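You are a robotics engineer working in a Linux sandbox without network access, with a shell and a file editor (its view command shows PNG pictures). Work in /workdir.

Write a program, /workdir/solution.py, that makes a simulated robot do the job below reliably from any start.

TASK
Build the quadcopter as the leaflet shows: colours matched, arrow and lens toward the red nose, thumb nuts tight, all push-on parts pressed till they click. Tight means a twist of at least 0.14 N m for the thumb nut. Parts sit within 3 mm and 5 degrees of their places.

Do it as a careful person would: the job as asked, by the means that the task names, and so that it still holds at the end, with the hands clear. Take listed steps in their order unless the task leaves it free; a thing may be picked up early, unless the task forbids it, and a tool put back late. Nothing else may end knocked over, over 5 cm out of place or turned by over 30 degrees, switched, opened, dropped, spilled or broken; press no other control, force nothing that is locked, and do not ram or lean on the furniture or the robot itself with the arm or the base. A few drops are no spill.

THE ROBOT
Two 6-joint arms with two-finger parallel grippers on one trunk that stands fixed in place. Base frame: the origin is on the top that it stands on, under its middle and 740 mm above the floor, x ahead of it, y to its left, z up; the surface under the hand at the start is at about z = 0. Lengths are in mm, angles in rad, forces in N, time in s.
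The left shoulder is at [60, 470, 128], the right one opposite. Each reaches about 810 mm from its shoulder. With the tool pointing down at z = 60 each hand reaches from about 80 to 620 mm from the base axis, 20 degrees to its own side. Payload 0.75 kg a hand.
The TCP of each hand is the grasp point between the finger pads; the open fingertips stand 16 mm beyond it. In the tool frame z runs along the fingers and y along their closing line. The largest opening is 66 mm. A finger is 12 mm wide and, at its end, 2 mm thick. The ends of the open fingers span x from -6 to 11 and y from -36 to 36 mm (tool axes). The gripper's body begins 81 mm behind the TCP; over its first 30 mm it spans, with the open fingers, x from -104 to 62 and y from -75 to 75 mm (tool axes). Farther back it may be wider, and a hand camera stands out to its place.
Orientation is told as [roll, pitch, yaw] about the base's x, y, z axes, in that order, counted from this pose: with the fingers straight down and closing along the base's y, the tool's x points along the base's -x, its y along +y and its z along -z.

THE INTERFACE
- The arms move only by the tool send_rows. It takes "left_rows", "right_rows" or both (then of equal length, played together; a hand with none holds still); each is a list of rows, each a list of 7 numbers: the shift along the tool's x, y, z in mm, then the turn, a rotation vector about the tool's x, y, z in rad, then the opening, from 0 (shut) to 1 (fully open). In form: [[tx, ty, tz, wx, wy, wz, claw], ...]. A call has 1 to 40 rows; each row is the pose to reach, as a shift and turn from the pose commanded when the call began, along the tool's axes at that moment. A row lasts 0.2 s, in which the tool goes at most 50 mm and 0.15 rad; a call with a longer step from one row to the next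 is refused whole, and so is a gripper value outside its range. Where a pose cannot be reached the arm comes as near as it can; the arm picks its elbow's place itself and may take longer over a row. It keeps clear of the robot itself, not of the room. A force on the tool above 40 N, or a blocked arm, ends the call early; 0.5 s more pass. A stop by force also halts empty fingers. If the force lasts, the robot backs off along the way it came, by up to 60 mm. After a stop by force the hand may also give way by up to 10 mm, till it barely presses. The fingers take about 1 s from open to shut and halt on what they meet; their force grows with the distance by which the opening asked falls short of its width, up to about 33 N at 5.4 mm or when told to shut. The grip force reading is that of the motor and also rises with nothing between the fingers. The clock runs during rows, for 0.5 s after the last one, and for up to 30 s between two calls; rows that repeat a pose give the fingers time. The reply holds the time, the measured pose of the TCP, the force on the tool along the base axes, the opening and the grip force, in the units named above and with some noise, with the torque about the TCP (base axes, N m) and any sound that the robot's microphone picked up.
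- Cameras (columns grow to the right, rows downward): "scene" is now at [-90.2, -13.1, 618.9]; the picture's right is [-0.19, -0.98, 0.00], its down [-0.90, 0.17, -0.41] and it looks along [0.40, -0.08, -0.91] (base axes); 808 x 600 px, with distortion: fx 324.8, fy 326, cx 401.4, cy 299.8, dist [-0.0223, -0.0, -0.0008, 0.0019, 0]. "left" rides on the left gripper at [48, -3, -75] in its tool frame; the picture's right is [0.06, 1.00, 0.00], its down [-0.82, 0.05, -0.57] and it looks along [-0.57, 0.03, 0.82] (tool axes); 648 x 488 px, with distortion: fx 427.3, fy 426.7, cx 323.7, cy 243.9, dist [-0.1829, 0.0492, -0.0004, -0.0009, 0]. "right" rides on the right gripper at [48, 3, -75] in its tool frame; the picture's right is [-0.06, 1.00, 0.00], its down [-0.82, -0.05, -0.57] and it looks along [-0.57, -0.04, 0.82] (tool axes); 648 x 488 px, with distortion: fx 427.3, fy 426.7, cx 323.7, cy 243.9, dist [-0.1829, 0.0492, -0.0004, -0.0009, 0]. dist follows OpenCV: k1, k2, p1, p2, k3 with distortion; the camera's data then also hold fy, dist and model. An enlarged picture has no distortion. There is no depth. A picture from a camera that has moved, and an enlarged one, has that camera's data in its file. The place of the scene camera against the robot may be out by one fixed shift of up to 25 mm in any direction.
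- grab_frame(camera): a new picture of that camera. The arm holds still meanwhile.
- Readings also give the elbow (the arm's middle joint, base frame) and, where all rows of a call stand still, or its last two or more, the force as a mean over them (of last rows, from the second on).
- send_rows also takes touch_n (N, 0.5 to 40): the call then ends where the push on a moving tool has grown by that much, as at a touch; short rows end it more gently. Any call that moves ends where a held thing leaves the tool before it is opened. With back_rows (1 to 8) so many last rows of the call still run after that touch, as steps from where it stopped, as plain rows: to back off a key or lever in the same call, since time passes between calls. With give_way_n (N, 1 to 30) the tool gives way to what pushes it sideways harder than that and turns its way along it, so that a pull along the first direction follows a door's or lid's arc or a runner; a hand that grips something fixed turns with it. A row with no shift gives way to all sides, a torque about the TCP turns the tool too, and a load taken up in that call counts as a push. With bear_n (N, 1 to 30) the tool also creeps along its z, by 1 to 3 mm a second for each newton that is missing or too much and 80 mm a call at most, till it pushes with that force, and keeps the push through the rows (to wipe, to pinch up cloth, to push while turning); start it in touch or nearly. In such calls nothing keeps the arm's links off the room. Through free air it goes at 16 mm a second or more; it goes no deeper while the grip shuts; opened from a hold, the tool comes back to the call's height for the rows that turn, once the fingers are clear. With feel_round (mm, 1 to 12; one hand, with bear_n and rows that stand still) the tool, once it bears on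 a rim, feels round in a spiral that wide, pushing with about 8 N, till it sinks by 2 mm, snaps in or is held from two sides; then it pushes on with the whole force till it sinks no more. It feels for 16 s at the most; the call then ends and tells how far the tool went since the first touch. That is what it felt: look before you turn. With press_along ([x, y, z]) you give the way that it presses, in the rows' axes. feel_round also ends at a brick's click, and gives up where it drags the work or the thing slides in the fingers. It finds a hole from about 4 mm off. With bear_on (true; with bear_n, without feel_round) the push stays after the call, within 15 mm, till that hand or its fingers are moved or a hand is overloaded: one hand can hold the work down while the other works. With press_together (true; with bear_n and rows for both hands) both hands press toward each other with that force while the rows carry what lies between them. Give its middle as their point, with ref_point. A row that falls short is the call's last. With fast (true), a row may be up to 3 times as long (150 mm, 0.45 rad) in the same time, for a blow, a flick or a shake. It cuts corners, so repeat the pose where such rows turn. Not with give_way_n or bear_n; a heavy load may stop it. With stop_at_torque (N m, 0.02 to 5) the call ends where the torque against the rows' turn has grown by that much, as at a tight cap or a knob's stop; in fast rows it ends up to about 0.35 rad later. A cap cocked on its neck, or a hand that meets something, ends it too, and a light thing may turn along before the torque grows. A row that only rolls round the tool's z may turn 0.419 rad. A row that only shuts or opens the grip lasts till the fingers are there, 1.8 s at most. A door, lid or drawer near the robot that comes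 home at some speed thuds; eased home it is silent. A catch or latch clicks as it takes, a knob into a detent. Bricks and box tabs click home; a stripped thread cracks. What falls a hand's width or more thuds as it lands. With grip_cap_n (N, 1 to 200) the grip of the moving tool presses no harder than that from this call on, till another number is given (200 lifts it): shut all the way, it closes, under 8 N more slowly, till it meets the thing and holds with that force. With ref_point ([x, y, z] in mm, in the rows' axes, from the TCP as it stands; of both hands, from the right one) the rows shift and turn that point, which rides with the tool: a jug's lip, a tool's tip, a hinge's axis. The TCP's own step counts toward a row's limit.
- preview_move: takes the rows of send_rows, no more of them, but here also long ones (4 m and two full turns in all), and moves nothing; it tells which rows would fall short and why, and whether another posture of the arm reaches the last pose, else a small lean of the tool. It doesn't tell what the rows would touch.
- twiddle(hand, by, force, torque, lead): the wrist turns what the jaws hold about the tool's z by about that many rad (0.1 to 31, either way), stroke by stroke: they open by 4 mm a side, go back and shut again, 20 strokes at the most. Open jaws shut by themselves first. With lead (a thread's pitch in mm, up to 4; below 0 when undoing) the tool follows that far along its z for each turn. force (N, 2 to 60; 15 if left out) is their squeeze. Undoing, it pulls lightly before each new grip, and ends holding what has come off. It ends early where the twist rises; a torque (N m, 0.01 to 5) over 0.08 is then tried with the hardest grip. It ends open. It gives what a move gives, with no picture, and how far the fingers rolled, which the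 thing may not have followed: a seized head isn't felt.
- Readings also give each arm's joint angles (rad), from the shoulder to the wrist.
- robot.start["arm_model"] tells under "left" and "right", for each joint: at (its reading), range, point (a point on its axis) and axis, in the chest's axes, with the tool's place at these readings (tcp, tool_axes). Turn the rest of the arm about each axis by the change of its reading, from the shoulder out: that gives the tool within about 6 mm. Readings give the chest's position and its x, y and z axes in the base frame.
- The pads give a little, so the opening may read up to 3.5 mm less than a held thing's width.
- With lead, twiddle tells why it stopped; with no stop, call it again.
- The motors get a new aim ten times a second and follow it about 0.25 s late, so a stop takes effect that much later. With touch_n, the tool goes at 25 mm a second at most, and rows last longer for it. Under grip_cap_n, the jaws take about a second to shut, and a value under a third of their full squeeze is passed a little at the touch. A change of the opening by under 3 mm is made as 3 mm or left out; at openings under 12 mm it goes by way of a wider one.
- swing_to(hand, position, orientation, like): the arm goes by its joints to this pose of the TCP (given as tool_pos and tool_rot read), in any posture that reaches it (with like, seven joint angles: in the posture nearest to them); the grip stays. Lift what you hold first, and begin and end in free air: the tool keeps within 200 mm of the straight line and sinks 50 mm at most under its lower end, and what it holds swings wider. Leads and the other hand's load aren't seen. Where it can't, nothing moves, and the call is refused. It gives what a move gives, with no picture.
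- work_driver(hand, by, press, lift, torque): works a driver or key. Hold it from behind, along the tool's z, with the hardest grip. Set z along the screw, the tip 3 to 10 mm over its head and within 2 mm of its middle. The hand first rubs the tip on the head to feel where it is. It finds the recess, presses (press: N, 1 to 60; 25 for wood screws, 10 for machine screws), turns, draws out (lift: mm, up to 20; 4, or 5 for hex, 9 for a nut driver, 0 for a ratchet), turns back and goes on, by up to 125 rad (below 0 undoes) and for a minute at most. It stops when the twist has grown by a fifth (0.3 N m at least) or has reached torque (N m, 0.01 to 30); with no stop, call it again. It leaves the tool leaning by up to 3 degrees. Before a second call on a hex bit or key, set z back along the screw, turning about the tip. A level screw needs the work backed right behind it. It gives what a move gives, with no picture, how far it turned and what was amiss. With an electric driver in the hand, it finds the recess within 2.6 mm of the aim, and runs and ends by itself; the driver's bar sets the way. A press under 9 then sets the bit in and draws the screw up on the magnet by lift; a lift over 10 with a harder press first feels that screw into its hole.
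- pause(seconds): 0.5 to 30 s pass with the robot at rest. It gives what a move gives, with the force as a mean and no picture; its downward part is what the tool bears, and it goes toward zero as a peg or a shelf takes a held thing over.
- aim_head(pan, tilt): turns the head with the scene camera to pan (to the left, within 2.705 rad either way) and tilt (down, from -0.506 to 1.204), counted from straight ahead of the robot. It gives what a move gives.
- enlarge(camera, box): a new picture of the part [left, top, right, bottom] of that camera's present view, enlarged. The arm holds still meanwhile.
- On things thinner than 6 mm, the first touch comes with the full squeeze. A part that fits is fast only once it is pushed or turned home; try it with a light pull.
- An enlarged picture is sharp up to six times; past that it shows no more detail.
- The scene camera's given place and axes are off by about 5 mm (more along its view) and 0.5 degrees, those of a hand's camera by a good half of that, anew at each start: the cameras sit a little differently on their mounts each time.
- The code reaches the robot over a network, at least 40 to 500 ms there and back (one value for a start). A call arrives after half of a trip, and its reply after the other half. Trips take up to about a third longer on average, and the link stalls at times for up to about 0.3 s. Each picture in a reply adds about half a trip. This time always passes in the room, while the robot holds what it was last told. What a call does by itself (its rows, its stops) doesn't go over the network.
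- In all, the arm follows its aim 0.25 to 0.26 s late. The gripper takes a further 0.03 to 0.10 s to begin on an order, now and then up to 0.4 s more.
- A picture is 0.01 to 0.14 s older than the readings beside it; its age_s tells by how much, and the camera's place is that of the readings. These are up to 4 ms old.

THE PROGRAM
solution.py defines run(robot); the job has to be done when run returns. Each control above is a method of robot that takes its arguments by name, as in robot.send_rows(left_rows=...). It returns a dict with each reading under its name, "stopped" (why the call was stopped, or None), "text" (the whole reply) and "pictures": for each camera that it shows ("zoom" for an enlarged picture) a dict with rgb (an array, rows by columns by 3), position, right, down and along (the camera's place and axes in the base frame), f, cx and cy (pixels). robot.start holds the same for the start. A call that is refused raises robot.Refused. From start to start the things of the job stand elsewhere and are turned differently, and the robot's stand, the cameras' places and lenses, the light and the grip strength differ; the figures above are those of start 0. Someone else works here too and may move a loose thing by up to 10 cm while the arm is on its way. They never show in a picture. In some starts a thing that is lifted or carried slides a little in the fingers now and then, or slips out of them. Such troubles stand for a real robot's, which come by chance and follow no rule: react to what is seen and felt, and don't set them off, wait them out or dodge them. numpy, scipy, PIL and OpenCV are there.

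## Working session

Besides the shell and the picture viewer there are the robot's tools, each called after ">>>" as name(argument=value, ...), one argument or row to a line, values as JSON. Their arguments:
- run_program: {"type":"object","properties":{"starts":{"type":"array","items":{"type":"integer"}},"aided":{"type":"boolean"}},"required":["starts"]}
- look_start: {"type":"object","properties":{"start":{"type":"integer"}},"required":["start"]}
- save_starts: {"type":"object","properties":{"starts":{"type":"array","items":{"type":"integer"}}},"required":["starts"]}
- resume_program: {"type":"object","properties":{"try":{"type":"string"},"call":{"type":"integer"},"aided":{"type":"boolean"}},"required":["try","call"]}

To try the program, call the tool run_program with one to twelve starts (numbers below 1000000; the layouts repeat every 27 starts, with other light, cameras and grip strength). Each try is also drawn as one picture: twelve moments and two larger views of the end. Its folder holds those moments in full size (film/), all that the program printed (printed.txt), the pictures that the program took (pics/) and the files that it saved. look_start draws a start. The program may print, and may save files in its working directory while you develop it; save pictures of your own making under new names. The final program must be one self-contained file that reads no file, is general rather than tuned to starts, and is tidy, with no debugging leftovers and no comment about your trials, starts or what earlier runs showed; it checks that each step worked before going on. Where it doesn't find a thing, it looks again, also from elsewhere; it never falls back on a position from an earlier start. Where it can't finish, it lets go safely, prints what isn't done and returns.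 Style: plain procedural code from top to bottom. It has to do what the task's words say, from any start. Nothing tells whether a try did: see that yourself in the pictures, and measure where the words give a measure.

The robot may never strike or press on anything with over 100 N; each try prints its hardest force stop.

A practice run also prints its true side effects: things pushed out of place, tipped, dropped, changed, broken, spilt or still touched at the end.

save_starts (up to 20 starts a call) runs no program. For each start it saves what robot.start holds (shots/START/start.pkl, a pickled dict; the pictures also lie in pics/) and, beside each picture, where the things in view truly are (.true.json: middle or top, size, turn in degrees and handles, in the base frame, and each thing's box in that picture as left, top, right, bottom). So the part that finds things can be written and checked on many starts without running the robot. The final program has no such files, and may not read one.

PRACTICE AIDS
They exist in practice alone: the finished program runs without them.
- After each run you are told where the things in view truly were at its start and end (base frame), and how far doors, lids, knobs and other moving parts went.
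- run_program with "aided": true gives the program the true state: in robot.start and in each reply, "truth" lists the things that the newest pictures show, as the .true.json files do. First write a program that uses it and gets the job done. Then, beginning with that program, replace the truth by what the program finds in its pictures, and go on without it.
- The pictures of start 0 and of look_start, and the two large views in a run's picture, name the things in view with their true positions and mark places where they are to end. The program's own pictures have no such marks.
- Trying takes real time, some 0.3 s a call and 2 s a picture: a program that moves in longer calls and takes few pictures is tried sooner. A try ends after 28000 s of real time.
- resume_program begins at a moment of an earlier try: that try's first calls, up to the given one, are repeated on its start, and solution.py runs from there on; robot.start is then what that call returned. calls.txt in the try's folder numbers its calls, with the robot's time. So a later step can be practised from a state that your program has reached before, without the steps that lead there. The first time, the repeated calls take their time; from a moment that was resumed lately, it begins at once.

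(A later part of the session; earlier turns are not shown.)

```bash
cd /workdir/dev; cat f_find.py g_map.py h_world.py
```

```text
# ---------------------------------------------------------------- searching a picture

def silhouette(things, lens, size):
    """Paints solids, the highest last; gives the running number of the solid at each pixel, or -1."""
    canvas = np.full(size, -1, np.int16)
    for number, (points, _) in sorted(enumerate(things), key=lambda thing: thing[1][1]):
        cv2.fillConvexPoly(canvas, cv2.convexHull(np.round(lens(points) * 16).astype(np.int32)), number, cv2.LINE_8, 4)
    return canvas


def hidden_pixels(pic, things):
    """Where in the picture the things, given in the camera's frame, block the view."""
    mask = np.zeros(pic["rgb"].shape[:2], np.float32)
    rows, cols = np.mgrid[0:mask.shape[0]:4, 0:mask.shape[1]:4]
    hit = first_hits(things, to_rays(pic, np.c_[cols.ravel(), rows.ravel()]))[1] >= 0
    mask[::4, ::4] = hit.reshape(rows.shape)
    return cv2.dilate(mask, np.ones((11, 11)))


def colour_maps(rgb, colours):
    """For each colour, how well the pixels agree with it, from -1 to 1."""
    mat = likeness(rgb, "mat")
    plain = dict(hole=likeness(rgb, "black"), vague=0.5 + 0 * mat, side=0.7 - 0.4 * mat, steel=0.7 - 0.4 * mat)
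    return {c: 2 * (likeness(rgb, c) if c in HUES else plain.get(c, 1 - mat)).astype(np.float32) - 1 for c in colours}


def scan(shot, part, poses, reach):
    """Tries the poses, each shifted by up to reach mm; gives (score, pose) pairs, the best first."""
    pic, camera = shot["pics"][0], shot["camera"]
    centres = np.array([apply(pose, part["middle"]) for pose in poses])
    centre = centres.mean(0)
    along = unit(centre - camera[:3, 3])
    right = unit(np.cross(camera[:3, 1], along))
    view = shift(camera[:3, 3])
    view[:3, :3] = np.c_[right, np.cross(along, right), along]
    distance = norm(centre - camera[:3, 3])
    grain = max(part["radius"] / 22, 0.7 * distance / pic["f"])
    half = int((1.15 * part["radius"] + norm(centres - centre, axis=1).max()) / grain) + 4
    slack = int(reach / grain) + 1
    rows, cols = np.mgrid[-half - slack:half + slack + 1, -half - slack:half + slack + 1] * grain
    rays = np.dstack([cols, rows, distance + 0 * rows]) @ (camera[:3, :3].T @ view[:3, :3]).T
    rays = np.clip(rays[..., :2] / np.maximum(rays[..., 2:], 1), -1.3, 1.3)
    pixels = to_pixels(pic, rays).astype(np.float32)
    rgb = cv2.remap(pic["rgb"], pixels, None, cv2.INTER_LINEAR) * pic["gain"]
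    known = 1 - cv2.remap(shot["hidden"], pixels, None, cv2.INTER_LINEAR, borderValue=1)
    colours = [s["colour"] for s in part["solids"]]
    maps = {c: m * known for c, m in colour_maps(rgb, {*colours, "mat"}).items()}
    to_view, results = inv(view), []

    def lens(points):
        seen = apply(to_view, points)
        return seen[:, :2] / seen[:, 2:] * distance / grain + half

    for pose in poses:
        placed = [apply(pose, s["points"]) for s in part["solids"]]
        canvas = silhouette([(p, p[:, 2].max()) for p in placed], lens, (2 * half + 1,) * 2)
        inside = (canvas >= 0).astype(np.float32)
        masks = {c: np.isin(canvas, [i for i, name in enumerate(colours) if name == c]).astype(np.float32)
                 for c in set(colours)}
        masks["mat"] = cv2.dilate(inside, np.ones((7, 7))) - inside
        weights = {c: np.sqrt(m.sum()) * (c != "vague") for c, m in masks.items()}
        score = sum(cv2.matchTemplate(maps[c], masks[c], cv2.TM_CCORR) / weight
                    for c, weight in weights.items() if weight) / sum(weights.values())
        row, col = np.unravel_index(score.argmax(), score.shape)
        ray = view[:3, :3] @ ((col - slack) * grain, (row - slack) * grain, distance)
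        moved = camera[:3, 3] + ray * (centre[2] - camera[2, 3]) / ray[2] - centre
        results.append((float(score.max()), shift(moved) @ pose))
    return sorted(results, key=lambda result: -result[0])


def all_turns(part, spot, rest):
    """The part resting over the spot, turned every way that looks different."""
    period = SYMMETRY.get(part["kind"], 2 * PI) if rest[2, 2] ** 2 > 0.8 else 2 * PI
    return [shift(spot[0], spot[1]) @ turn(0, 0, yaw) @ rest for yaw in np.arange(0, period + 0.01, PI / 12)[:-1 if period else 1]]


def blobs(shot, colour):
    """Patches of a colour that lie on the mat: their places on the table and their areas."""
    pic, camera = shot["pics"][0], shot["camera"]
    small = cv2.resize(pic["rgb"], None, fx=0.5, fy=0.5, interpolation=cv2.INTER_AREA) * pic["gain"]
    free = shot["hidden"][::2, ::2] == 0
    if "mat" not in shot:
        shot["mat"] = (likeness(small, "mat") > 0.5) & free
    mask = ((colour_maps(small, [colour])[colour] > 0) & free).astype(np.uint8)
    count, labels, stats, middles = cv2.connectedComponentsWithStats(cv2.morphologyEx(mask, cv2.MORPH_CLOSE, np.ones((3, 3))))
    found = []
    for k in np.flatnonzero(stats[1:, 4] > 5) + 1:
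        ray = np.r_[to_rays(pic, middles[k] * 2 + 0.5)[0], 1]
        way = camera[:3, :3] @ ray
        depth = (12 - camera[2, 3]) / min(way[2], -0.01)
        spot, area = camera[:3, 3] + way * depth, stats[k, 4] * (2 * depth / pic["f"]) ** 2
        if -60 < spot[0] < 760 and abs(spot[1]) < 760 and 50 < area < 15000:
            blob = (labels == k).astype(np.uint8)
            around = (cv2.dilate(blob, np.ones((3, 3)), iterations=int(4 * pic["f"] / depth) + 1) > blob) & free
            if shot["mat"][around].sum() > 0.25 * around.sum():
                found.append((spot, area))
    return found


# the area in mm2 that a part shows of the colour it is looked for by
AREAS = dict(body=(300, 1800), arm=(250, 3000), deck=(1500, 15000), nut=(50, 700), controller=(200, 1600),
             canopy=(500, 4000), battery=(400, 3500), camera=(150, 1400), antenna=(80, 1200), propeller=(200, 2200))


def sightings(shot, part):
    """Everything in the picture that looks like the part: (score, pose) pairs, the best first."""
    low, high = AREAS[part["kind"]]
    found = []
    for spot, area in blobs(shot, part["colour"]):
        if low < area < high:
            anchor = apply(part["rest"], (52, 0, 0)) * (1, 1, 0) if part["kind"] == "body" else np.zeros(3)
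            poses = all_turns(part, spot, shift(-anchor) @ part["rest"])
            found.append(scan(shot, part, poses, 0.5 * part["radius"] + 4)[0])
    found.sort(key=lambda result: -result[0])
    return [(score, pose) for k, (score, pose) in enumerate(found)
            if all(norm(apply(pose, part["middle"]) - apply(other, part["middle"])) > 15 for _, other in found[:k])]


# ---------------------------------------------------------------- the map

# An arm's error terms, with their usual values and spreads: six joint offsets, the sag of four joints,
# the fingers' place on the wrist, the stand's place, and a remainder that holds near one posture only.
ERROR_USUAL = np.r_[0, 0.003, 0, 0, 0, 0, 0, 0.001, 0.02, 0, -0.6, 0, -0.4, 0, 0, 0, 0, 1.3, 0, 0, np.zeros(6)]
ERROR_SPREAD = np.r_[0.012, 0.008, 0.006, 0.035, 0.028, 0.02, 0.001, 0.001, 0.04, 0.005,
                     0.4, 0.3, 1.2, 0.003, 0.003, 5, 2.5, 1.2, 0.003, 0.007, [0.6] * 3, [0.003] * 3]
TERMS = dict(left=np.arange(26), right=np.arange(26, 52))


def tool_reading(w, hand):
    pose = shift(w["reply"][hand + "_tool_pos"])
    pose[:3, :3] = Rotation.from_euler("xyz", w["reply"][hand + "_tool_rot"]).as_matrix()
    return pose @ FINGERS_DOWN


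def joint_reading(w, hand):
    return joints_for(hand, tool_reading(w, hand))


def fading(w, hand, joints):
    return np.exp(-norm((joints - w["looked"][hand]) * (1, 1, 1, 1, 1, 0.3)) / 0.7)


def true_tool(w, hand, joints=None):
    """Where the tool truly is when the joints read so."""
    joints = joint_reading(w, hand) if joints is None else joints
    terms = w["error"][TERMS[hand]]
    sag = np.r_[0, terms[6:10] * weight_levers(hand, joints)[1:5], 0]
    tool = links(hand, joints + terms[:6] + sag)[6] @ nudged(np.eye(4), np.r_[terms[10:15], 0])
    stand = lever(tool[:3, 3] - SHOULDER[hand])[:, :5]
    return nudged(tool, stand @ terms[15:20] + fading(w, hand, joints) * terms[20:])


def error_slopes(hand, joints):
    """How the true tool pose changes with each error term."""
    slopes, tool = jacobian(hand, joints), links(hand, joints)[6]
    return np.c_[slopes, (slopes * weight_levers(hand, joints))[:, 1:5], np.kron(np.eye(2), tool[:3, :3])[:, :5],
                 lever(tool[:3, 3] - SHOULDER[hand])[:, :5], np.eye(6)]


def reading_for(w, hand, tool):
    """What the arm reads when the tool is truly there."""
    reading = tool
    for _ in range(4):
        joints = joints_for(hand, reading)
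        reading = tool @ inv(true_tool(w, hand, joints)) @ links(hand, joints)[6]
    return reading


def doubt(w, part, spread):
    """Loosens the map's hold on a part by this spread (mm, rad)."""
    w["cov"][part["slot"], part["slot"]] += np.square(spread)


def put_on_map(w, part, pose, rest=None, spread=(50, 50, 0.15, 0.003, 0.003, 0.5)):
    """Enters a part as resting on the table about there."""
    part["rest"] = part["upright"] if rest is None else rest
    middle = apply(pose, part["middle"])
    flat = turn(0, 0, yaw_of(pose @ inv(part["rest"]))) @ part["rest"]
    part["pose"] = shift((middle - apply(flat, part["middle"])) * (1, 1, 0)) @ flat
    w["cov"][part["slot"]] = w["cov"][:, part["slot"]] = 0
    doubt(w, part, spread)


def lying(w, *but):
    """The parts known to lie on the table, the drone among them."""
    return [part for part in w["parts"] if part["pose"] is not None and not any(part is other for other in but)]


def surprise(w, shot, part, seen):
    """A sighting's departure from the map, the slopes of that departure, and its covariance."""
    slopes = np.zeros((6, len(w["cov"])))
    slopes[:, part["slot"]] = np.eye(6)
    slopes[:, TERMS[shot["hand"]]] = (-lever(part["pose"][:3, 3] - shot["tool"][:3, 3])
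                                      @ error_slopes(shot["hand"], shot["joints"]))
    return gap(part["pose"], seen), slopes, slopes @ w["cov"] @ slopes.T


def learn(w, shot, part, seen, information):
    """Folds a sighting into the map and the arm's error terms, unless it fits neither."""
    sight = apply(seen, part["middle"]) - shot["camera"][:3, 3]
    noise = np.diag(np.square([0.1] * 3 + [0.002 + 0.1 / part["radius"]] * 3))
    noise[:3, :3] += np.outer(sight, sight) * (0.002 + 0.1 / part["radius"]) ** 2
    miss, slopes, cov = surprise(w, shot, part, seen)
    weight = np.linalg.solve(np.eye(6) + information @ (noise + cov), information)
    if miss @ weight @ miss > 60:
        return False
    gain = w["cov"] @ slopes.T @ weight / max(1, miss @ weight @ miss / 15)
    step = gain @ miss
    w["cov"] = w["cov"] - gain @ slopes @ w["cov"]
    w["cov"] = (w["cov"] + w["cov"].T) / 2
    w["error"] += step[:len(w["error"])]
    for other in lying(w):
        other["pose"] = nudged(other["pose"], step[other["slot"]])
    shot["tool"] = true_tool(w, shot["hand"], shot["joints"])
    shot["camera"] = shot["tool"] @ w["mount"][shot["hand"]]
    return True


# ---------------------------------------------------------------- looking

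def camera_pose(raw):
    pose = shift(raw["position"])
    pose[:3, :3] = Rotation.from_matrix(np.array([raw["right"], raw["down"], raw["along"]]).T).as_matrix()
    return pose


def find_mount(w, hand, raw):
    """The camera's true place on the tool, from the fingers in its picture; None if they aren't made out."""
    given = inv(camera_pose(raw)) @ tool_reading(w, hand)
    tool, quality, _, _ = fit([picture(raw)], np.eye(4), fingers(w["reply"][hand + "_opening"], "black"), given,
                              [3, 3, 3, 0.004, 0.004, 0.004], reaches=(40, 25, 14, 6, 3))
    return inv(tool), quality


def take_shot(w, hand, zoom_on=None, span=45.0):
    """A picture by the hand's camera and, if a point is given, an enlarged one of the span around it."""
    joints = joint_reading(w, hand)
    fade, remainder = fading(w, hand, joints), TERMS[hand][20:]
    w["error"][remainder] *= fade
    w["cov"][remainder] *= fade
    w["cov"][:, remainder] *= fade
    w["cov"][remainder, remainder] += (1.02 - fade ** 2) * ERROR_SPREAD[20:] ** 2
    w["looked"][hand] = joints
    tool = true_tool(w, hand)
    pic = picture(w["robot"].grab_frame(camera=hand)["pictures"][hand])
    jaws = fingers(w["reply"][hand + "_opening"])
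    shot = dict(hand=hand, joints=joints, tool=tool, camera=tool @ w["mount"][hand], pics=[pic], jaws=jaws)
    back, held = inv(w["mount"][hand]), w["held"][hand]
    shot["hidden"] = hidden_pixels(pic, [(jaws, back)] + ([(held["solids"], back @ held["grip"])] if held else []))
    if zoom_on is not None:
        seen = apply(inv(shot["camera"]), zoom_on)
        size = np.array(pic["rgb"].shape[1::-1])
        half = size * min(0.5, span * pic["f"] / seen[2] / size[1])
        middle = np.clip(to_pixels(pic, seen[:2] / seen[2]), half, size - half)
        box = [int(edge) for edge in (*(middle - half), *(middle + half))]
        shot["pics"].append(dict(picture(w["robot"].enlarge(camera=hand, box=box)["pictures"]["zoom"]), gain=pic["gain"]))
    return shot


def in_the_way(w, shot, part):
    """The things that may hide the part or stand behind it, as (solids, pose) pairs."""
    things = [(shot["jaws"], shot["tool"])]
    held = w["held"][shot["hand"]]
    if held is not None and held is not part:
        things.append((held["solids"], shot["tool"] @ held["grip"]))
    where = shot["tool"][:3, 3] if held is part else (w["body"]["pose"] if part["pose"] is None else part["pose"])[:3, 3]
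    return things + [(other["solids"], other["pose"]) for other in lying(w, part)
                     if norm(other["pose"][:2, 3] - where[:2]) < other["radius"] + part["radius"] + 40]


def in_view(shot, point, margin=15):
    seen = apply(inv(shot["camera"]), point)
    if seen[2] < 20 or norm(seen[:2]) > 1.2 * seen[2]:
        return False
    col, row = to_pixels(shot["pics"][0], seen[:2] / seen[2])
    return in_frame(shot["pics"][0], np.array([col, row]), margin) and not shot["hidden"][int(row), int(col)]


def refine(w, shot, part, pose, spread=(10, 10, 10, 0.07, 0.07, 0.15)):
    """Fits a part's outline, starting from this pose; gives the pose, the fit's quality and its information."""
    others = in_the_way(w, shot, part)
    found, quality, count, information = fit(shot["pics"][:1], shot["camera"], part["solids"], pose, spread, others, (10, 5, 3))
    if len(shot["pics"]) > 1:
        found, quality, count, information = fit(shot["pics"], shot["camera"], part["solids"], found, spread, others,
                                                 (6, 4), prior=pose)
    return found, quality * min(1, count / 20), information


def observe(w, shot, part, reach=0.0):
    """Checks that a part lies where the map has it, give or take reach mm, and improves the map by it."""
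    pose = part["pose"]
    if reach:
        score, pose = scan(shot, part, [pose], reach)[0]
        if score < 0.25:
            return False
    spread = np.hypot(3 * np.sqrt(np.diag(surprise(w, shot, part, pose)[2])), [2 + reach / 3] * 3 + [0.02] * 3)
    pose, quality, information = refine(w, shot, part, pose, spread)
    say('  observe', name_of(part), quality, deg(gap(part["pose"], pose)))  #D
    return quality > (0.22 if part is w["body"] else 0.35) and learn(w, shot, part, pose, information)


def best_match(w, shot, part, poses, reach):
    """Of these poses, each shifted by up to reach mm, the one that looks most like the part: merit, pose, information."""
    results, matches = scan(shot, part, poses, reach), []
    for k, (score, pose) in enumerate(results):
        if len(matches) < 4 and score > 0.8 * results[0][0] and all(norm(gap(pose, other)[3:]) > 0.5 for _, other in results[:k]):
            closer = [nudged(pose, np.r_[0, 0, 0, 0, 0, yaw]) for yaw in (-0.13, -0.065, 0, 0.065, 0.13)]
            score, pose = scan(shot, part, closer, 0.15 * part["radius"] + 2)[0]
            pose, quality, information = refine(w, shot, part, pose)
            matches.append((score * quality, pose, information))
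    say('  match', name_of(part), [(round(m[0], 2), int(np.degrees(yaw_of(m[1])))) for m in matches])  #D
    return max(matches, key=lambda match: match[0], default=(0.0, None, None))


def alike(part, other):
    return (part["kind"], part["colour"]) == (other["kind"], other["colour"])


def nearest_look(part, pose):
    """Of the poses in which the part looks as it does in this one, that nearest to its pose on the map."""
    period = SYMMETRY.get(part["kind"], 2 * PI)
    twist = yaw_of(inv(pose) @ part["pose"])
    return pose @ turn(0, 0, twist - wrapped(twist, period) if period else twist)


def part_of_another(part, pose, others):
    """Whether what looks like this part is rather a piece of a larger one; others are (part, pose) pairs."""
    return any(other["radius"] > part["radius"]
               and depth_in(other["solids"], apply(inv(place) @ pose, [part["middle"]])) > -7 for other, place in others)


def take_stock(w, shot):
    """Enters all that a picture shows of the loose parts into the map."""
    loose = [part for part in w["parts"] if part["place"] == "table" and not part.get("built")]
    found = []
    for k, part in enumerate(loose):
        if not any(alike(part, other) for other in loose[:k]):
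            for score, pose in sightings(shot, part):
                if score > 0.3:
                    pose, quality, _, information = fit(shot["pics"][:1], shot["camera"], part["solids"], pose,
                                                        [15, 15, 15, 0.08, 0.08, 0.2], [(shot["jaws"], shot["tool"])],
                                                        (10, 5, 3))
                    if score * quality > (0.37 if part["kind"] == "nut" else 0.24):
                        found.append((score * quality, part, pose, information))
    camera, matched = shot["camera"], []
    for merit, sample, pose, information in sorted(found, key=lambda f: -f[1]["radius"] - f[0]):
        pose = shot["camera"] @ inv(camera) @ pose
        twins = [part for part in loose if alike(part, sample) and not any(part is other for other in matched)]
        if not twins or part_of_another(sample, pose, [(other, other["pose"]) for other in lying(w)]):
            continue
        part = min(twins, key=lambda twin: np.inf if twin["pose"] is None else norm(twin["pose"][:2, 3] - pose[:2, 3]))
        if part["pose"] is None or not learn(w, shot, part, nearest_look(part, pose), information):
            if part["pose"] is None or norm(apply(part["pose"], part["middle"]) - apply(pose, part["middle"])) > 18:
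                part = min(twins, key=lambda twin: twin["merit"])
            if merit < part["merit"]:
                continue
            put_on_map(w, part, pose)
            learn(w, shot, part, pose, information)
        part["merit"] = max(part["merit"], merit)
        matched.append(part)
    for part in lying(w):
        if part_of_another(part, part["pose"], [(other, other["pose"]) for other in matched]) and not part.get("built"):
            part.update(pose=None, merit=0.0)


def new_world(robot):
    """All that is known at the start."""
    parts = [new_part(kind, colour) for kind, colour, count in KIT for _ in range(count)]
    for k, part in enumerate(parts):
        part["slot"] = 52 + 6 * k + np.arange(6)
    w = dict(robot=robot, reply=robot.start, parts=parts, body=parts[0], error=np.tile(ERROR_USUAL, 2),
             cov=np.diag(np.r_[ERROR_SPREAD, ERROR_SPREAD, np.zeros(6 * len(parts))] ** 2))
    w["body"]["bare"] = w["body"]["solids"]
    w["aim"] = {hand: tool_reading(w, hand) for hand in HANDS}
    w["looked"] = {hand: joint_reading(w, hand) for hand in HANDS}
    w["mount"] = {hand: find_mount(w, hand, robot.start["pictures"][hand])[0] for hand in HANDS}
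    w["lens"] = {hand: picture(robot.start["pictures"][hand]) for hand in HANDS}
    w["claw"], w["held"] = dict.fromkeys(HANDS, 1.0), dict.fromkeys(HANDS)
    w["site"], w["snaps"] = None, 0
    w["free"] = np.zeros(LEAFLET_GRID.shape[:2], np.uint8)
    return w
```

```bash
cd /workdir/dev; cat i_move.py j_plan.py
```

```text
# ---------------------------------------------------------------- moving

FULL_OPENING, TRAVEL_HEIGHT = 66.0, 150.0
JOINT_STIFFNESS = np.array([43.0, 265.0, 227.0, 10.4, 37.0, 10.4])
TIP = np.array([3.5, 0.0, 16.0])


class Setback(Exception):
    """A step did not go as it should."""


def play(hand, joints):
    """By how much each joint trails its command: the middle and half the width of its friction band."""
    load = weight_levers(hand, joints)[1]
    return np.array([0, 10 - 5 * load, 2, 0, -5, 0]) / 1000, np.array([1.6, 4 + 1.65 * abs(load), 6, 3, 3.5, 1.6]) / 1000


def trailing(hand, joints, aims):
    """What the joints will read after these commands."""
    for aim in aims:
        wanted = joints_for(hand, aim)
        middle, half = play(hand, wanted)
        joints = np.clip(joints, wanted - middle - half, wanted - middle + half)
    return joints


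def take_reply(w, hand, reply, reset):
    """Keeps a reply; reset tells that the robot has set its command to where the hand is."""
    w["reply"] = reply
    w["snaps"] += "snap" in reply["text"]
    if reset:
        joints = joint_reading(w, hand)
        w["aim"][hand] = links(hand, joints + play(hand, joints)[0])[6]
    return reply


def send(w, hand, aims, opening=None, free=True, **options):
    """Sends the commanded poses as rows and tells whether they all ran; free: nothing should be in the way."""
    if opening is not None:
        w["claw"][hand] = float(np.clip(opening / FULL_OPENING, 0, 1))
    expected, back = trailing(hand, joint_reading(w, hand), aims), inv(w["aim"][hand])
    rows = [[*(back @ aim)[:3, 3].tolist(), *turn_of(back @ aim).tolist(), w["claw"][hand]] for aim in aims]
    reply = w["robot"].send_rows(**{hand + "_rows": rows}, **options)
    cut = bool(reply["stopped"]) or "out of reach" in reply["text"]
    w["aim"][hand] = aims[-1]
    take_reply(w, hand, reply, cut)
    if free and not cut:
        off = joint_reading(w, hand) - expected
        trust = 0.9 if norm(gap(inv(back), aims[-1])[:3]) > 20 else 0.5 / max(1, norm(jacobian(hand, expected)[:3] @ off) / 2.5)
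        w["aim"][hand] = links(hand, joints_for(hand, aims[-1]) + trust * off)[6]
    dbg_reply(w, hand, reply, expected)  #D
    if w["held"][hand] and w["claw"][hand] == 0 and ("left the tool" in reply["text"] or reply[hand + "_opening"] < 3):
        raise Setback(f"the {name_of(w['held'][hand])} slipped out of the fingers")
    return not cut


def set_jaws(w, hand, opening, **options):
    return send(w, hand, [w["aim"][hand]] * 2, opening, free=False, **options)


def leg(hand, start, end, straight):
    """Poses after start up to end, a row's step apart: along a straight line, or else joint by joint."""
    first, last, step = joints_for(hand, start), joints_for(hand, end), gap(start, end)
    for count in range(1, 200):
        poses = [nudged(start, step * t) if straight else links(hand, first + (last - first) * t)[6]
                 for t in np.linspace(0, 1, count + 1)]
        steps = np.array([gap(a, b) for a, b in zip(poses, poses[1:])])
        if norm(steps[:, :3], axis=1).max() < 42 and norm(steps[:, 3:], axis=1).max() < 0.13:
            break
    return poses[1:]


def follow(w, hand, aims, opening=None):
    for first in range(0, len(aims), 20):
        batch = aims[first:first + 20]
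        if not send(w, hand, batch + batch[-1:], opening):
            raise Setback(f"the {hand} arm's move was cut short")


def aim_to_reach(w, hand, goal, joints):
    """The command that brings the joints from these readings to the tool's goal."""
    wanted = joints_for(hand, reading_for(w, hand, goal))
    middle, half = play(hand, wanted)
    return links(hand, wanted + middle + half * np.clip((wanted - joints) / 0.002, -1, 1))[6]


def move_to(w, hand, goal, opening=None):
    """A short straight move to a true pose of the tool."""
    follow(w, hand, leg(hand, w["aim"][hand], aim_to_reach(w, hand, goal, joint_reading(w, hand)), True), opening)


def shifts_to(w, hand, point, places, twist=(0, 0, 0)):
    """Commands that turn the tool by twist and take its point through the places, friction allowed for."""
    aim, joints, aims = nudged(w["aim"][hand], np.r_[0, 0, 0, twist]), joint_reading(w, hand), []
    for place in places:
        tool, slopes = true_tool(w, hand, joints), jacobian(hand, joints)
        wanted = joints_for(hand, aim)
        middle, half = play(hand, wanted)
        to_joints, to_point = inv(jacobian(hand, wanted))[:, :3], (lever(tool[:3, :3] @ point) @ slopes)[:3]
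        way, step = place - apply(tool, point), np.zeros(3)
        for _ in range(150):
            lag = wanted + to_joints @ step - middle - joints
            step += 0.3 * (way - to_point @ (lag - np.clip(lag, -half, half)))
        aim = shift(step * min(1, 45 / max(norm(step), 1e-6))) @ aim
        joints = trailing(hand, joints, [aim])
        aims.append(aim)
    return aims


def step_to(w, hand, point, place, free=True, twist=(0, 0, 0)):
    """One small step of the tool's point toward a place; gives what is left of the way."""
    if not send(w, hand, shifts_to(w, hand, point, [place], twist) * 2, free=free):
        raise Setback(f"the {hand} hand met something")
    return place - apply(true_tool(w, hand), point)


def steer(w, hand, point, goal, tolerance, stride=4.0):
    """Brings the tool to the goal in strides, and then its point sideways to within the tolerance."""
    start, place = apply(true_tool(w, hand), point), apply(goal, point)
    count, held_up = int(np.ceil(norm(place - start) / stride + 0.01)), 0
    for k in range(1, count + 8):
        twist = gap(true_tool(w, hand), goal)[3:]
        twist *= min(1, 0.06 / max(norm(twist), 1e-6)) * (norm(twist) > 0.007 and k <= count + 2)
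        share = np.minimum(k / count * np.array([1.5, 1.5, 1]), 1)
        miss = step_to(w, hand, point, start + (place - start) * share, twist=twist)
        held_up = held_up + 1 if miss[2] < -2.2 else 0
        if held_up > 2 or miss[2] < -7:
            raise Setback(f"the {hand} hand is held up")
        if k >= count and norm(miss * (1, 1, 0.4)) < tolerance * (1 + 0.1 * (k - count)):
            break
    return miss


def sink(w, hand, point, way, stride=2.0):
    """Moves the tool's point by way without correcting, so that what it meets can guide it."""
    start = apply(true_tool(w, hand), point)
    shares = np.linspace(0, 1, int(np.clip(norm(way) / stride, 1, 30)) + 2)[1:]
    aims = shifts_to(w, hand, point, start + shares[:, None] * way)
    return send(w, hand, aims + aims[-1:], free=False)


def pressing(w, hand, point, force):
    """The command under which the tool, held up at its point where it is, presses down with this force."""
    joints = joint_reading(w, hand)
    levers = -(lever(tool_reading(w, hand)[:3, :3] @ point) @ jacobian(hand, joints))[2] / 1000
    middle, half = play(hand, joints)
    return links(hand, joints + middle + levers * force / JOINT_STIFFNESS + half * np.clip(levers * force, -1, 1))[6]


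def press(w, hand, point, force):
    """Goes over gently to pressing straight down with the force; none lets go of the push."""
    start, step = w["aim"][hand], gap(w["aim"][hand], pressing(w, hand, point, force))
    aims = [nudged(start, step * share) for share in np.linspace(0, 1, int(norm(step[:3]) / 4) + 3)[1:]]
    return send(w, hand, aims + aims[-1:] * 2, free=False)


def wrist_of(hand, tool):
    return tool[:3, 3] - WRIST_TO_TCP * tool[:3, 2] - SHOULDER[hand]


def within_reach(hand, tool, span=596.0):
    """The tool drawn toward the shoulder as far as the arm's length demands."""
    wrist = wrist_of(hand, tool)
    excess = norm(wrist[:2]) - np.sqrt(span ** 2 - wrist[2] ** 2)
    return shift(-max(excess, 0) * unit(wrist * (1, 1, 0))) @ tool


def lifted(hand, tool):
    return within_reach(hand, shift(0, 0, max(TRAVEL_HEIGHT - tool[2, 3], 0)) @ tool)


def in_the_clear(hand, tool):
    """The nearest pose where the hand can swing and roll clear of the pole, the leaflet and its own base."""
    x, y, _ = wrist_of(hand, tool)
    waist, reach = np.arctan2(y, x), np.hypot(x, y)
    around = shift(SHOULDER[hand])
    return (around @ turn(0, 0, np.clip(waist, -1.2, 1.2)) @ shift(np.clip(reach, 240, 420) - reach)
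            @ turn(0, 0, -waist) @ inv(around) @ tool)


def travel(w, hand, goal, opening=None):
    """Takes the tool up, across and down to a true pose."""
    start, end = w["aim"][hand], reading_for(w, hand, goal)
    stops = [start, lifted(hand, start), lifted(hand, end)]
    if norm(gap(start, end) * (1, 1, 0, 200, 200, 200)) > 90:
        stops[2:2] = [in_the_clear(hand, stop) for stop in stops[1:]]
    aims = [aim for k, (a, b) in enumerate(zip(stops, stops[1:])) if norm(a - b) > 0.01 for aim in leg(hand, a, b, k == 0)]
    last = aim_to_reach(w, hand, goal, joints_for(hand, stops[-1]))
    follow(w, hand, aims + leg(hand, stops[-1], last, True), opening)


def station(hand, inward, reach, height, tilt=0.0, roll=0.0):
    """A pose by the waist's turn toward the middle, the distance from the shoulder and the lean outward."""
    side = 1 if hand == "right" else -1
    return (shift(*SHOULDER[hand][:2]) @ turn(0, 0, side * inward) @ shift(reach, 0, height) @ turn(0, -tilt, 0)
            @ FINGERS_DOWN @ turn(0, 0, -side * roll))


def park(w, hand):
    goal = station(hand, 0, 280, 260)
    if tool_reading(w, hand)[2, 3] > 230 and norm(tool_reading(w, hand)[:3, 3] - goal[:3, 3]) > 50:
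        follow(w, hand, leg(hand, w["aim"][hand], goal, False))
    elif norm(tool_reading(w, hand)[:3, 3] - goal[:3, 3]) > 50:
        travel(w, hand, goal)


def make_room_for(w, hand):
    park(w, HANDS[1 - HANDS.index(hand)])


# ---------------------------------------------------------------- planning

CELL, CORNER_OF_MAP, MAP_SIZE = 2.0, np.array([-160.0, -840.0]), (840, 500)
LEAFLET_GRID = np.stack(np.meshgrid(np.arange(400, 700, 6.0), np.arange(-360, 361, 6.0), 0.0), -1)[:, :, 0]
LEAFLET_HEIGHT, LEAFLET_LEAN = 270.0, 0.42
POLE = (20.0, 0.0)
# per kind: where the fingertips go (x, z), the width between them, and the turns of the hand that will do
ROUND = np.arange(12) * PI / 6
GRIPS = dict(body=(0, 2, 59.6, (0, PI)), arm=(17.8, 1.5, 18.1, (0, PI)), deck=(4, 4.8, 35.7, (0, PI)),
             nut=(0, 5, 19.6, ROUND), controller=(0, 6.5, 30, ROUND[::3]), canopy=(0, 5, 42, ROUND[::3]),
             battery=(0, 13, 30, (0, PI)), camera=(0, 8, 20, (0, PI)), antenna=(0, 37, 13.7, ROUND),
             propeller=(0, 3, 14.9, (0, PI, 0.35, -0.35, PI + 0.35, PI - 0.35)))


def note_free_mat(w, shot):
    """Marks the mat that a picture shows at the back of the table; the leaflet stands on the rest."""
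    seen = apply(inv(shot["camera"]), LEAFLET_GRID)
    rays = np.clip(seen[..., :2] / np.maximum(seen[..., 2:], 1), -1.3, 1.3)
    pixels = (to_pixels(shot["pics"][0], rays) / 2).astype(np.float32)
    w["free"] |= cv2.remap(shot["mat"].astype(np.uint8), pixels, None, cv2.INTER_NEAREST)


def cells(points):
    return np.clip(np.round((points[..., :2] - CORNER_OF_MAP) / CELL), 0, np.array(MAP_SIZE[::-1]) - 1).astype(np.int32)


def height_maps(w, *but):
    """The heights of all that stands on the table, widened by a small, a middling and a large margin."""
    heights = np.zeros(MAP_SIZE, np.float32)
    shapes = [apply(part["pose"], s["points"]) for part in lying(w, *but) for s in part["solids"]]
    shapes += [drum(56, 0, 30, *POLE), drum(34, 0, 900, *POLE)]
    shapes += [drum(r, 0, z, *SHOULDER[hand][:2]) for hand in HANDS for r, z in ((104, 25), (70, 200))]
    for points in sorted(shapes, key=lambda points: points[:, 2].max()):
        cv2.fillConvexPoly(heights, cv2.convexHull(cells(points)), float(points[:, 2].max()))
    covered = 1 - cv2.morphologyEx(w["free"], cv2.MORPH_OPEN, np.ones((3, 3)))
    covered = cv2.morphologyEx(covered, cv2.MORPH_OPEN, np.ones((25, 9)))
    covered *= covered[:, [36]]
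    col, row = cells(LEAFLET_GRID).transpose(2, 0, 1)
    leaflet = np.zeros_like(heights)
    leaflet[row, col] = np.minimum(np.cumsum(covered, 1) * 6 / LEAFLET_LEAN, LEAFLET_HEIGHT) * covered
    heights = np.maximum(heights, cv2.dilate(leaflet, np.ones((11, 11))))
    return np.array([cv2.dilate(heights, cv2.getStructuringElement(cv2.MORPH_ELLIPSE, (n, n))) for n in (3, 7, 15)])


def hand_points(opening):
    """Points on the fingers, the rail, the camera block and the wrist, in the tool's frame."""
    grid = np.mgrid[0:1:4j, 0:1:2j, 0:1:12j].reshape(3, -1).T
    low, high = np.array([(-1, 0, 16), (9.5, 2, 16)]), np.array([(-28, 0, -60), (24, 50, -60)])
    across = np.c_[grid[:, :2], np.zeros(len(grid))]
    tip, root = (ends[0] + across * (ends[1] - ends[0]) for ends in (low, high))
    finger = tip + (root - tip) * grid[:, 2:] ** 1.5 + (0, opening / 2, 0)
    boxes = [np.mgrid[x0:x1:6j, -y:y:7j, z0:z1:2j].reshape(3, -1).T
             for x0, x1, y, z0, z1 in ((-34, 34, 78, -62, -110), (-104, -34, 26, -70, -120), (34, 62, 24, -70, -100),
                                       (-35, 35, 35, -160, -230))]
    return np.vstack([finger, finger * (1, -1, 1), *boxes])


def strain(hand, tool):
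    """What a pose costs the arm: nothing in the middle of its range, infinitely much beyond it."""
    wrist, joints = wrist_of(hand, tool), joints_for(hand, tool)
    room = np.minimum(joints - JOINT_LOW, JOINT_HIGH - joints)
    if norm(wrist) > 594 or room.min() < 0.12 or joints[4] < 0.3 or abs(joints[3]) > 2 or norm(wrist[:2]) < 150:
        return np.inf
    return (max(norm(wrist) - 520, 0) / 50) ** 2 + (max(215 - norm(wrist[:2]), 0) / 30) ** 2 + max(0.4 - room.min(), 0) * 4


def crowding(maps, points):
    """What it costs that the points come near other things."""
    col, row = cells(points).T
    return np.inf if points[:, 2].min() < 0.4 else (maps[:, row, col] > points[:, 2]).any(1) @ (30, 3, 0.7)


def is_upright(pose):
    return pose[2, 2] > 0.9


def holds(part, pose, loose):
    """The ways to take a part: (cost, the tool's pose in the part's frame); loose ones do for carrying only."""
    x, z, width, yaws = GRIPS[part["kind"]]
    found = []
    if not is_upright(pose):
        for lean in (-0.92, -0.79, -0.66):
            for yaw in (0, PI):
                found.append((abs(lean + 0.79), shift(x, 0, 41) @ turn(0, lean, 0) @ turn(0, 0, yaw) @ FINGERS_DOWN @ shift(2 * UP - TIP)))
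        return found
    for yaw in yaws:
        for lean in (0, 0.17, -0.17, 0.35, -0.35) if loose or part["kind"] != "nut" else (0,):
            for cant in (0, 0.14, -0.14) if loose else (0,):
                rise = 5 * abs(lean) + (width / 2 + 8) * abs(cant)
                height = max(z, 1.5 + rise) if loose else z + rise
                cost = 12 * lean ** 2 + 2 * abs(lean) + 25 * abs(cant) + (part["kind"] == "propeller") * abs(np.sin(yaw))
                found.append((cost, shift(x, 0, height) @ turn(0, 0, yaw) @ turn(cant, lean, 0) @ FINGERS_DOWN @ shift(-TIP)))
    return found


def clear_opening(part):
    return min(GRIPS[part["kind"]][2] + 13, FULL_OPENING)


def pose_cost(maps, hand, tool, points):
    cost = strain(hand, tool)
    return cost + crowding(maps, apply(tool, points)) if cost < np.inf else cost


def takings(maps, part, pose, loose):
    """The feasible ways to take a part at this pose: (cost, hand, hold), the cheapest first."""
    points, ways = hand_points(clear_opening(part)), []
    for cost, hold in holds(part, pose, loose):
        for hand in HANDS:
            tried = sum(hand == other and norm(gap(hold, failed)[3:]) < 0.1 for other, failed in part["failed"])
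            ways.append((cost + 2 * tried + pose_cost(maps, hand, pose @ hold, points), hand, hold))
    return sorted((way for way in ways if way[0] < np.inf), key=lambda way: way[0])


def carryings(maps, part, ways, goals):
    """Each of these takings with each goal that it can bring the part to: (cost, hand, hold, goal)."""
    points = hand_points(GRIPS[part["kind"]][2] + 5)
    plans = [(cost + pose_cost(maps, hand, goal @ hold, points), hand, hold, goal) for cost, hand, hold in ways for goal in goals]
    return sorted((plan for plan in plans if plan[0] < np.inf), key=lambda plan: plan[0])


def direct_plans(maps, part, pose, goals):
    """The ways to bring a part from this pose straight to one of its seats."""
    return carryings(maps, part, takings(maps, part, pose, False)[:16], goals) if is_upright(pose) else []


def least_cost(maps, part, goals):
    """What it costs at best to put the part on its seat, if it could be held in any way."""
    plans = carryings(maps, part, [(cost, hand, hold) for cost, hold in holds(part, np.eye(4), False) for hand in HANDS], goals[:4])
    return plans[0][0] if plans else np.inf


def seats(kind, corner):
    """The poses in the body's frame that a part of this kind may end in."""
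    if kind in TRAYS:
        seat = shift(TRAYS[kind], 0, DECK_TOP)
    elif kind == "deck":
        seat = shift(0, 0, DECK_TOP - 4)
    else:
        x, z = dict(arm=(0, 8), nut=(0, DECK_TOP), propeller=(MOTOR_REACH, 36.2))[kind]
        seat = CORNERS[corner] @ shift(STUD_CIRCLE + x, 0, z)
    yaws = dict(nut=ROUND, antenna=ROUND, propeller=ROUND, canopy=ROUND[::3], battery=(0, PI)).get(kind, (0,))
    return [seat @ turn(0, 0, yaw) for yaw in yaws]


def stretch(hand, places):
    """A rough cost of working at these places."""
    reach = norm(np.asarray(places)[..., :2] - SHOULDER[hand][:2], axis=-1)
    return (np.maximum(reach - 470, 0) / 60) ** 2 + (np.maximum(250 - reach, 0) / 40) ** 2


def footprint(site, points):
    """How far the points on the table lie outside the finished drone at this site."""
    x, y = np.abs(apply(inv(site), points)[..., :2]).T
    along = np.clip((x + y) / 2, 0, 78)
    return np.minimum(np.hypot(x - along, y - along) - 14, np.hypot(np.maximum(x - 72, 0), y) - 26)


def on_site(site, part):
    return footprint(site, apply(part["pose"], np.vstack([s["points"][::3] for s in part["solids"]]))).min() < 20


def site_cost(site):
    """How awkward the drone is to work on there."""
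    motors = np.array([apply(site @ corner, (STUD_CIRCLE + MOTOR_REACH, 0, 0)) for corner in CORNERS])
    studs = np.array([apply(site @ corner, (STUD_CIRCLE, 0, 0)) for corner in CORNERS])
    places = np.vstack([motors, studs, apply(site, [(x, 0, 0) for x in set(TRAYS.values())])])
    near_pole = np.maximum(np.repeat([135, 170, 135], 4) - norm(places[:, :2] - POLE, axis=1), 0) / 15
    either = np.minimum(*(stretch(hand, places) for hand in HANDS))
    return (near_pole ** 2).sum() + either.sum() + 0.25 * sum(stretch(hand, places).sum() for hand in HANDS)


def choose_site(w):
    """The place to build the drone: in reach of both hands and with little to clear away."""
    sites = [w["body"]["pose"]] + [shift(x, y) @ turn(0, 0, yaw) for x in range(190, 261, 14) for y in range(-45, 46, 15)
                                   for yaw in np.arange(24) * PI / 12]
    costs = np.array([site_cost(site) for site in sites]) - 1.5 * (np.arange(len(sites)) == 0)
    return sites[min(np.argsort(costs)[:200],
                     key=lambda k: costs[k] + 1.2 * sum(on_site(sites[k], part) for part in lying(w, w["body"])))]


def free_spots(w, maps, part, start, hands, goal):
    """A few roomy spots on the table from which the part can go on to its goal."""
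    spots = np.mgrid[110:470:20, -480:481:20, 0:1].reshape(3, -1).T.astype(float)
    col, row = cells(spots).T
    room = cv2.distanceTransform((maps[0] == 0).astype(np.uint8), cv2.DIST_L2, 3)[row, col] * CELL
    room = np.minimum(room, footprint(w["site"], spots) - 8) - min(part["radius"], 60)
    cost = (np.min([stretch(hand, spots) for hand in hands], 0) + np.maximum(45 - room, 0) ** 2 / 300
            + np.min([stretch(hand, spots) + stretch(hand, goal[:3, 3]) for hand in HANDS], 0)
            + norm(spots - start, axis=1) / 600 + np.where(room < 10, np.inf, 0))
    chosen = []
    while len(chosen) < 4 and cost.min() < np.inf:
        chosen.append(spots[cost.argmin()])
        cost[norm(spots - chosen[-1], axis=1) < 50] = np.inf
    return chosen


def layings(part, spot):
    """The part standing upright on the spot, turned various ways."""
    rest = part["upright"] if part["kind"] != "antenna" else np.eye(4)
    return [shift(spot) @ turn(0, 0, yaw) @ rest for yaw in np.arange(8) * PI / 4]


def relay_plans(w, maps, part, goals):
    """The ways to lay a part down upright elsewhere, with what the rest of its way would cost added."""
    ways, plans = takings(maps, part, part["pose"], True)[:10], []
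    for spot in free_spots(w, maps, part, part["pose"][:3, 3], {hand for _, hand, _ in ways}, goals[0]) if ways else []:
        for pose in layings(part, spot):
            first = carryings(maps, part, ways, [pose])
            second = direct_plans(maps, part, pose, goals) if first else []
            if first:
                plans.append((first[0][0] + (second[0][0] if second else 40), *first[0][1:]))
    return sorted(plans, key=lambda plan: plan[0])
```

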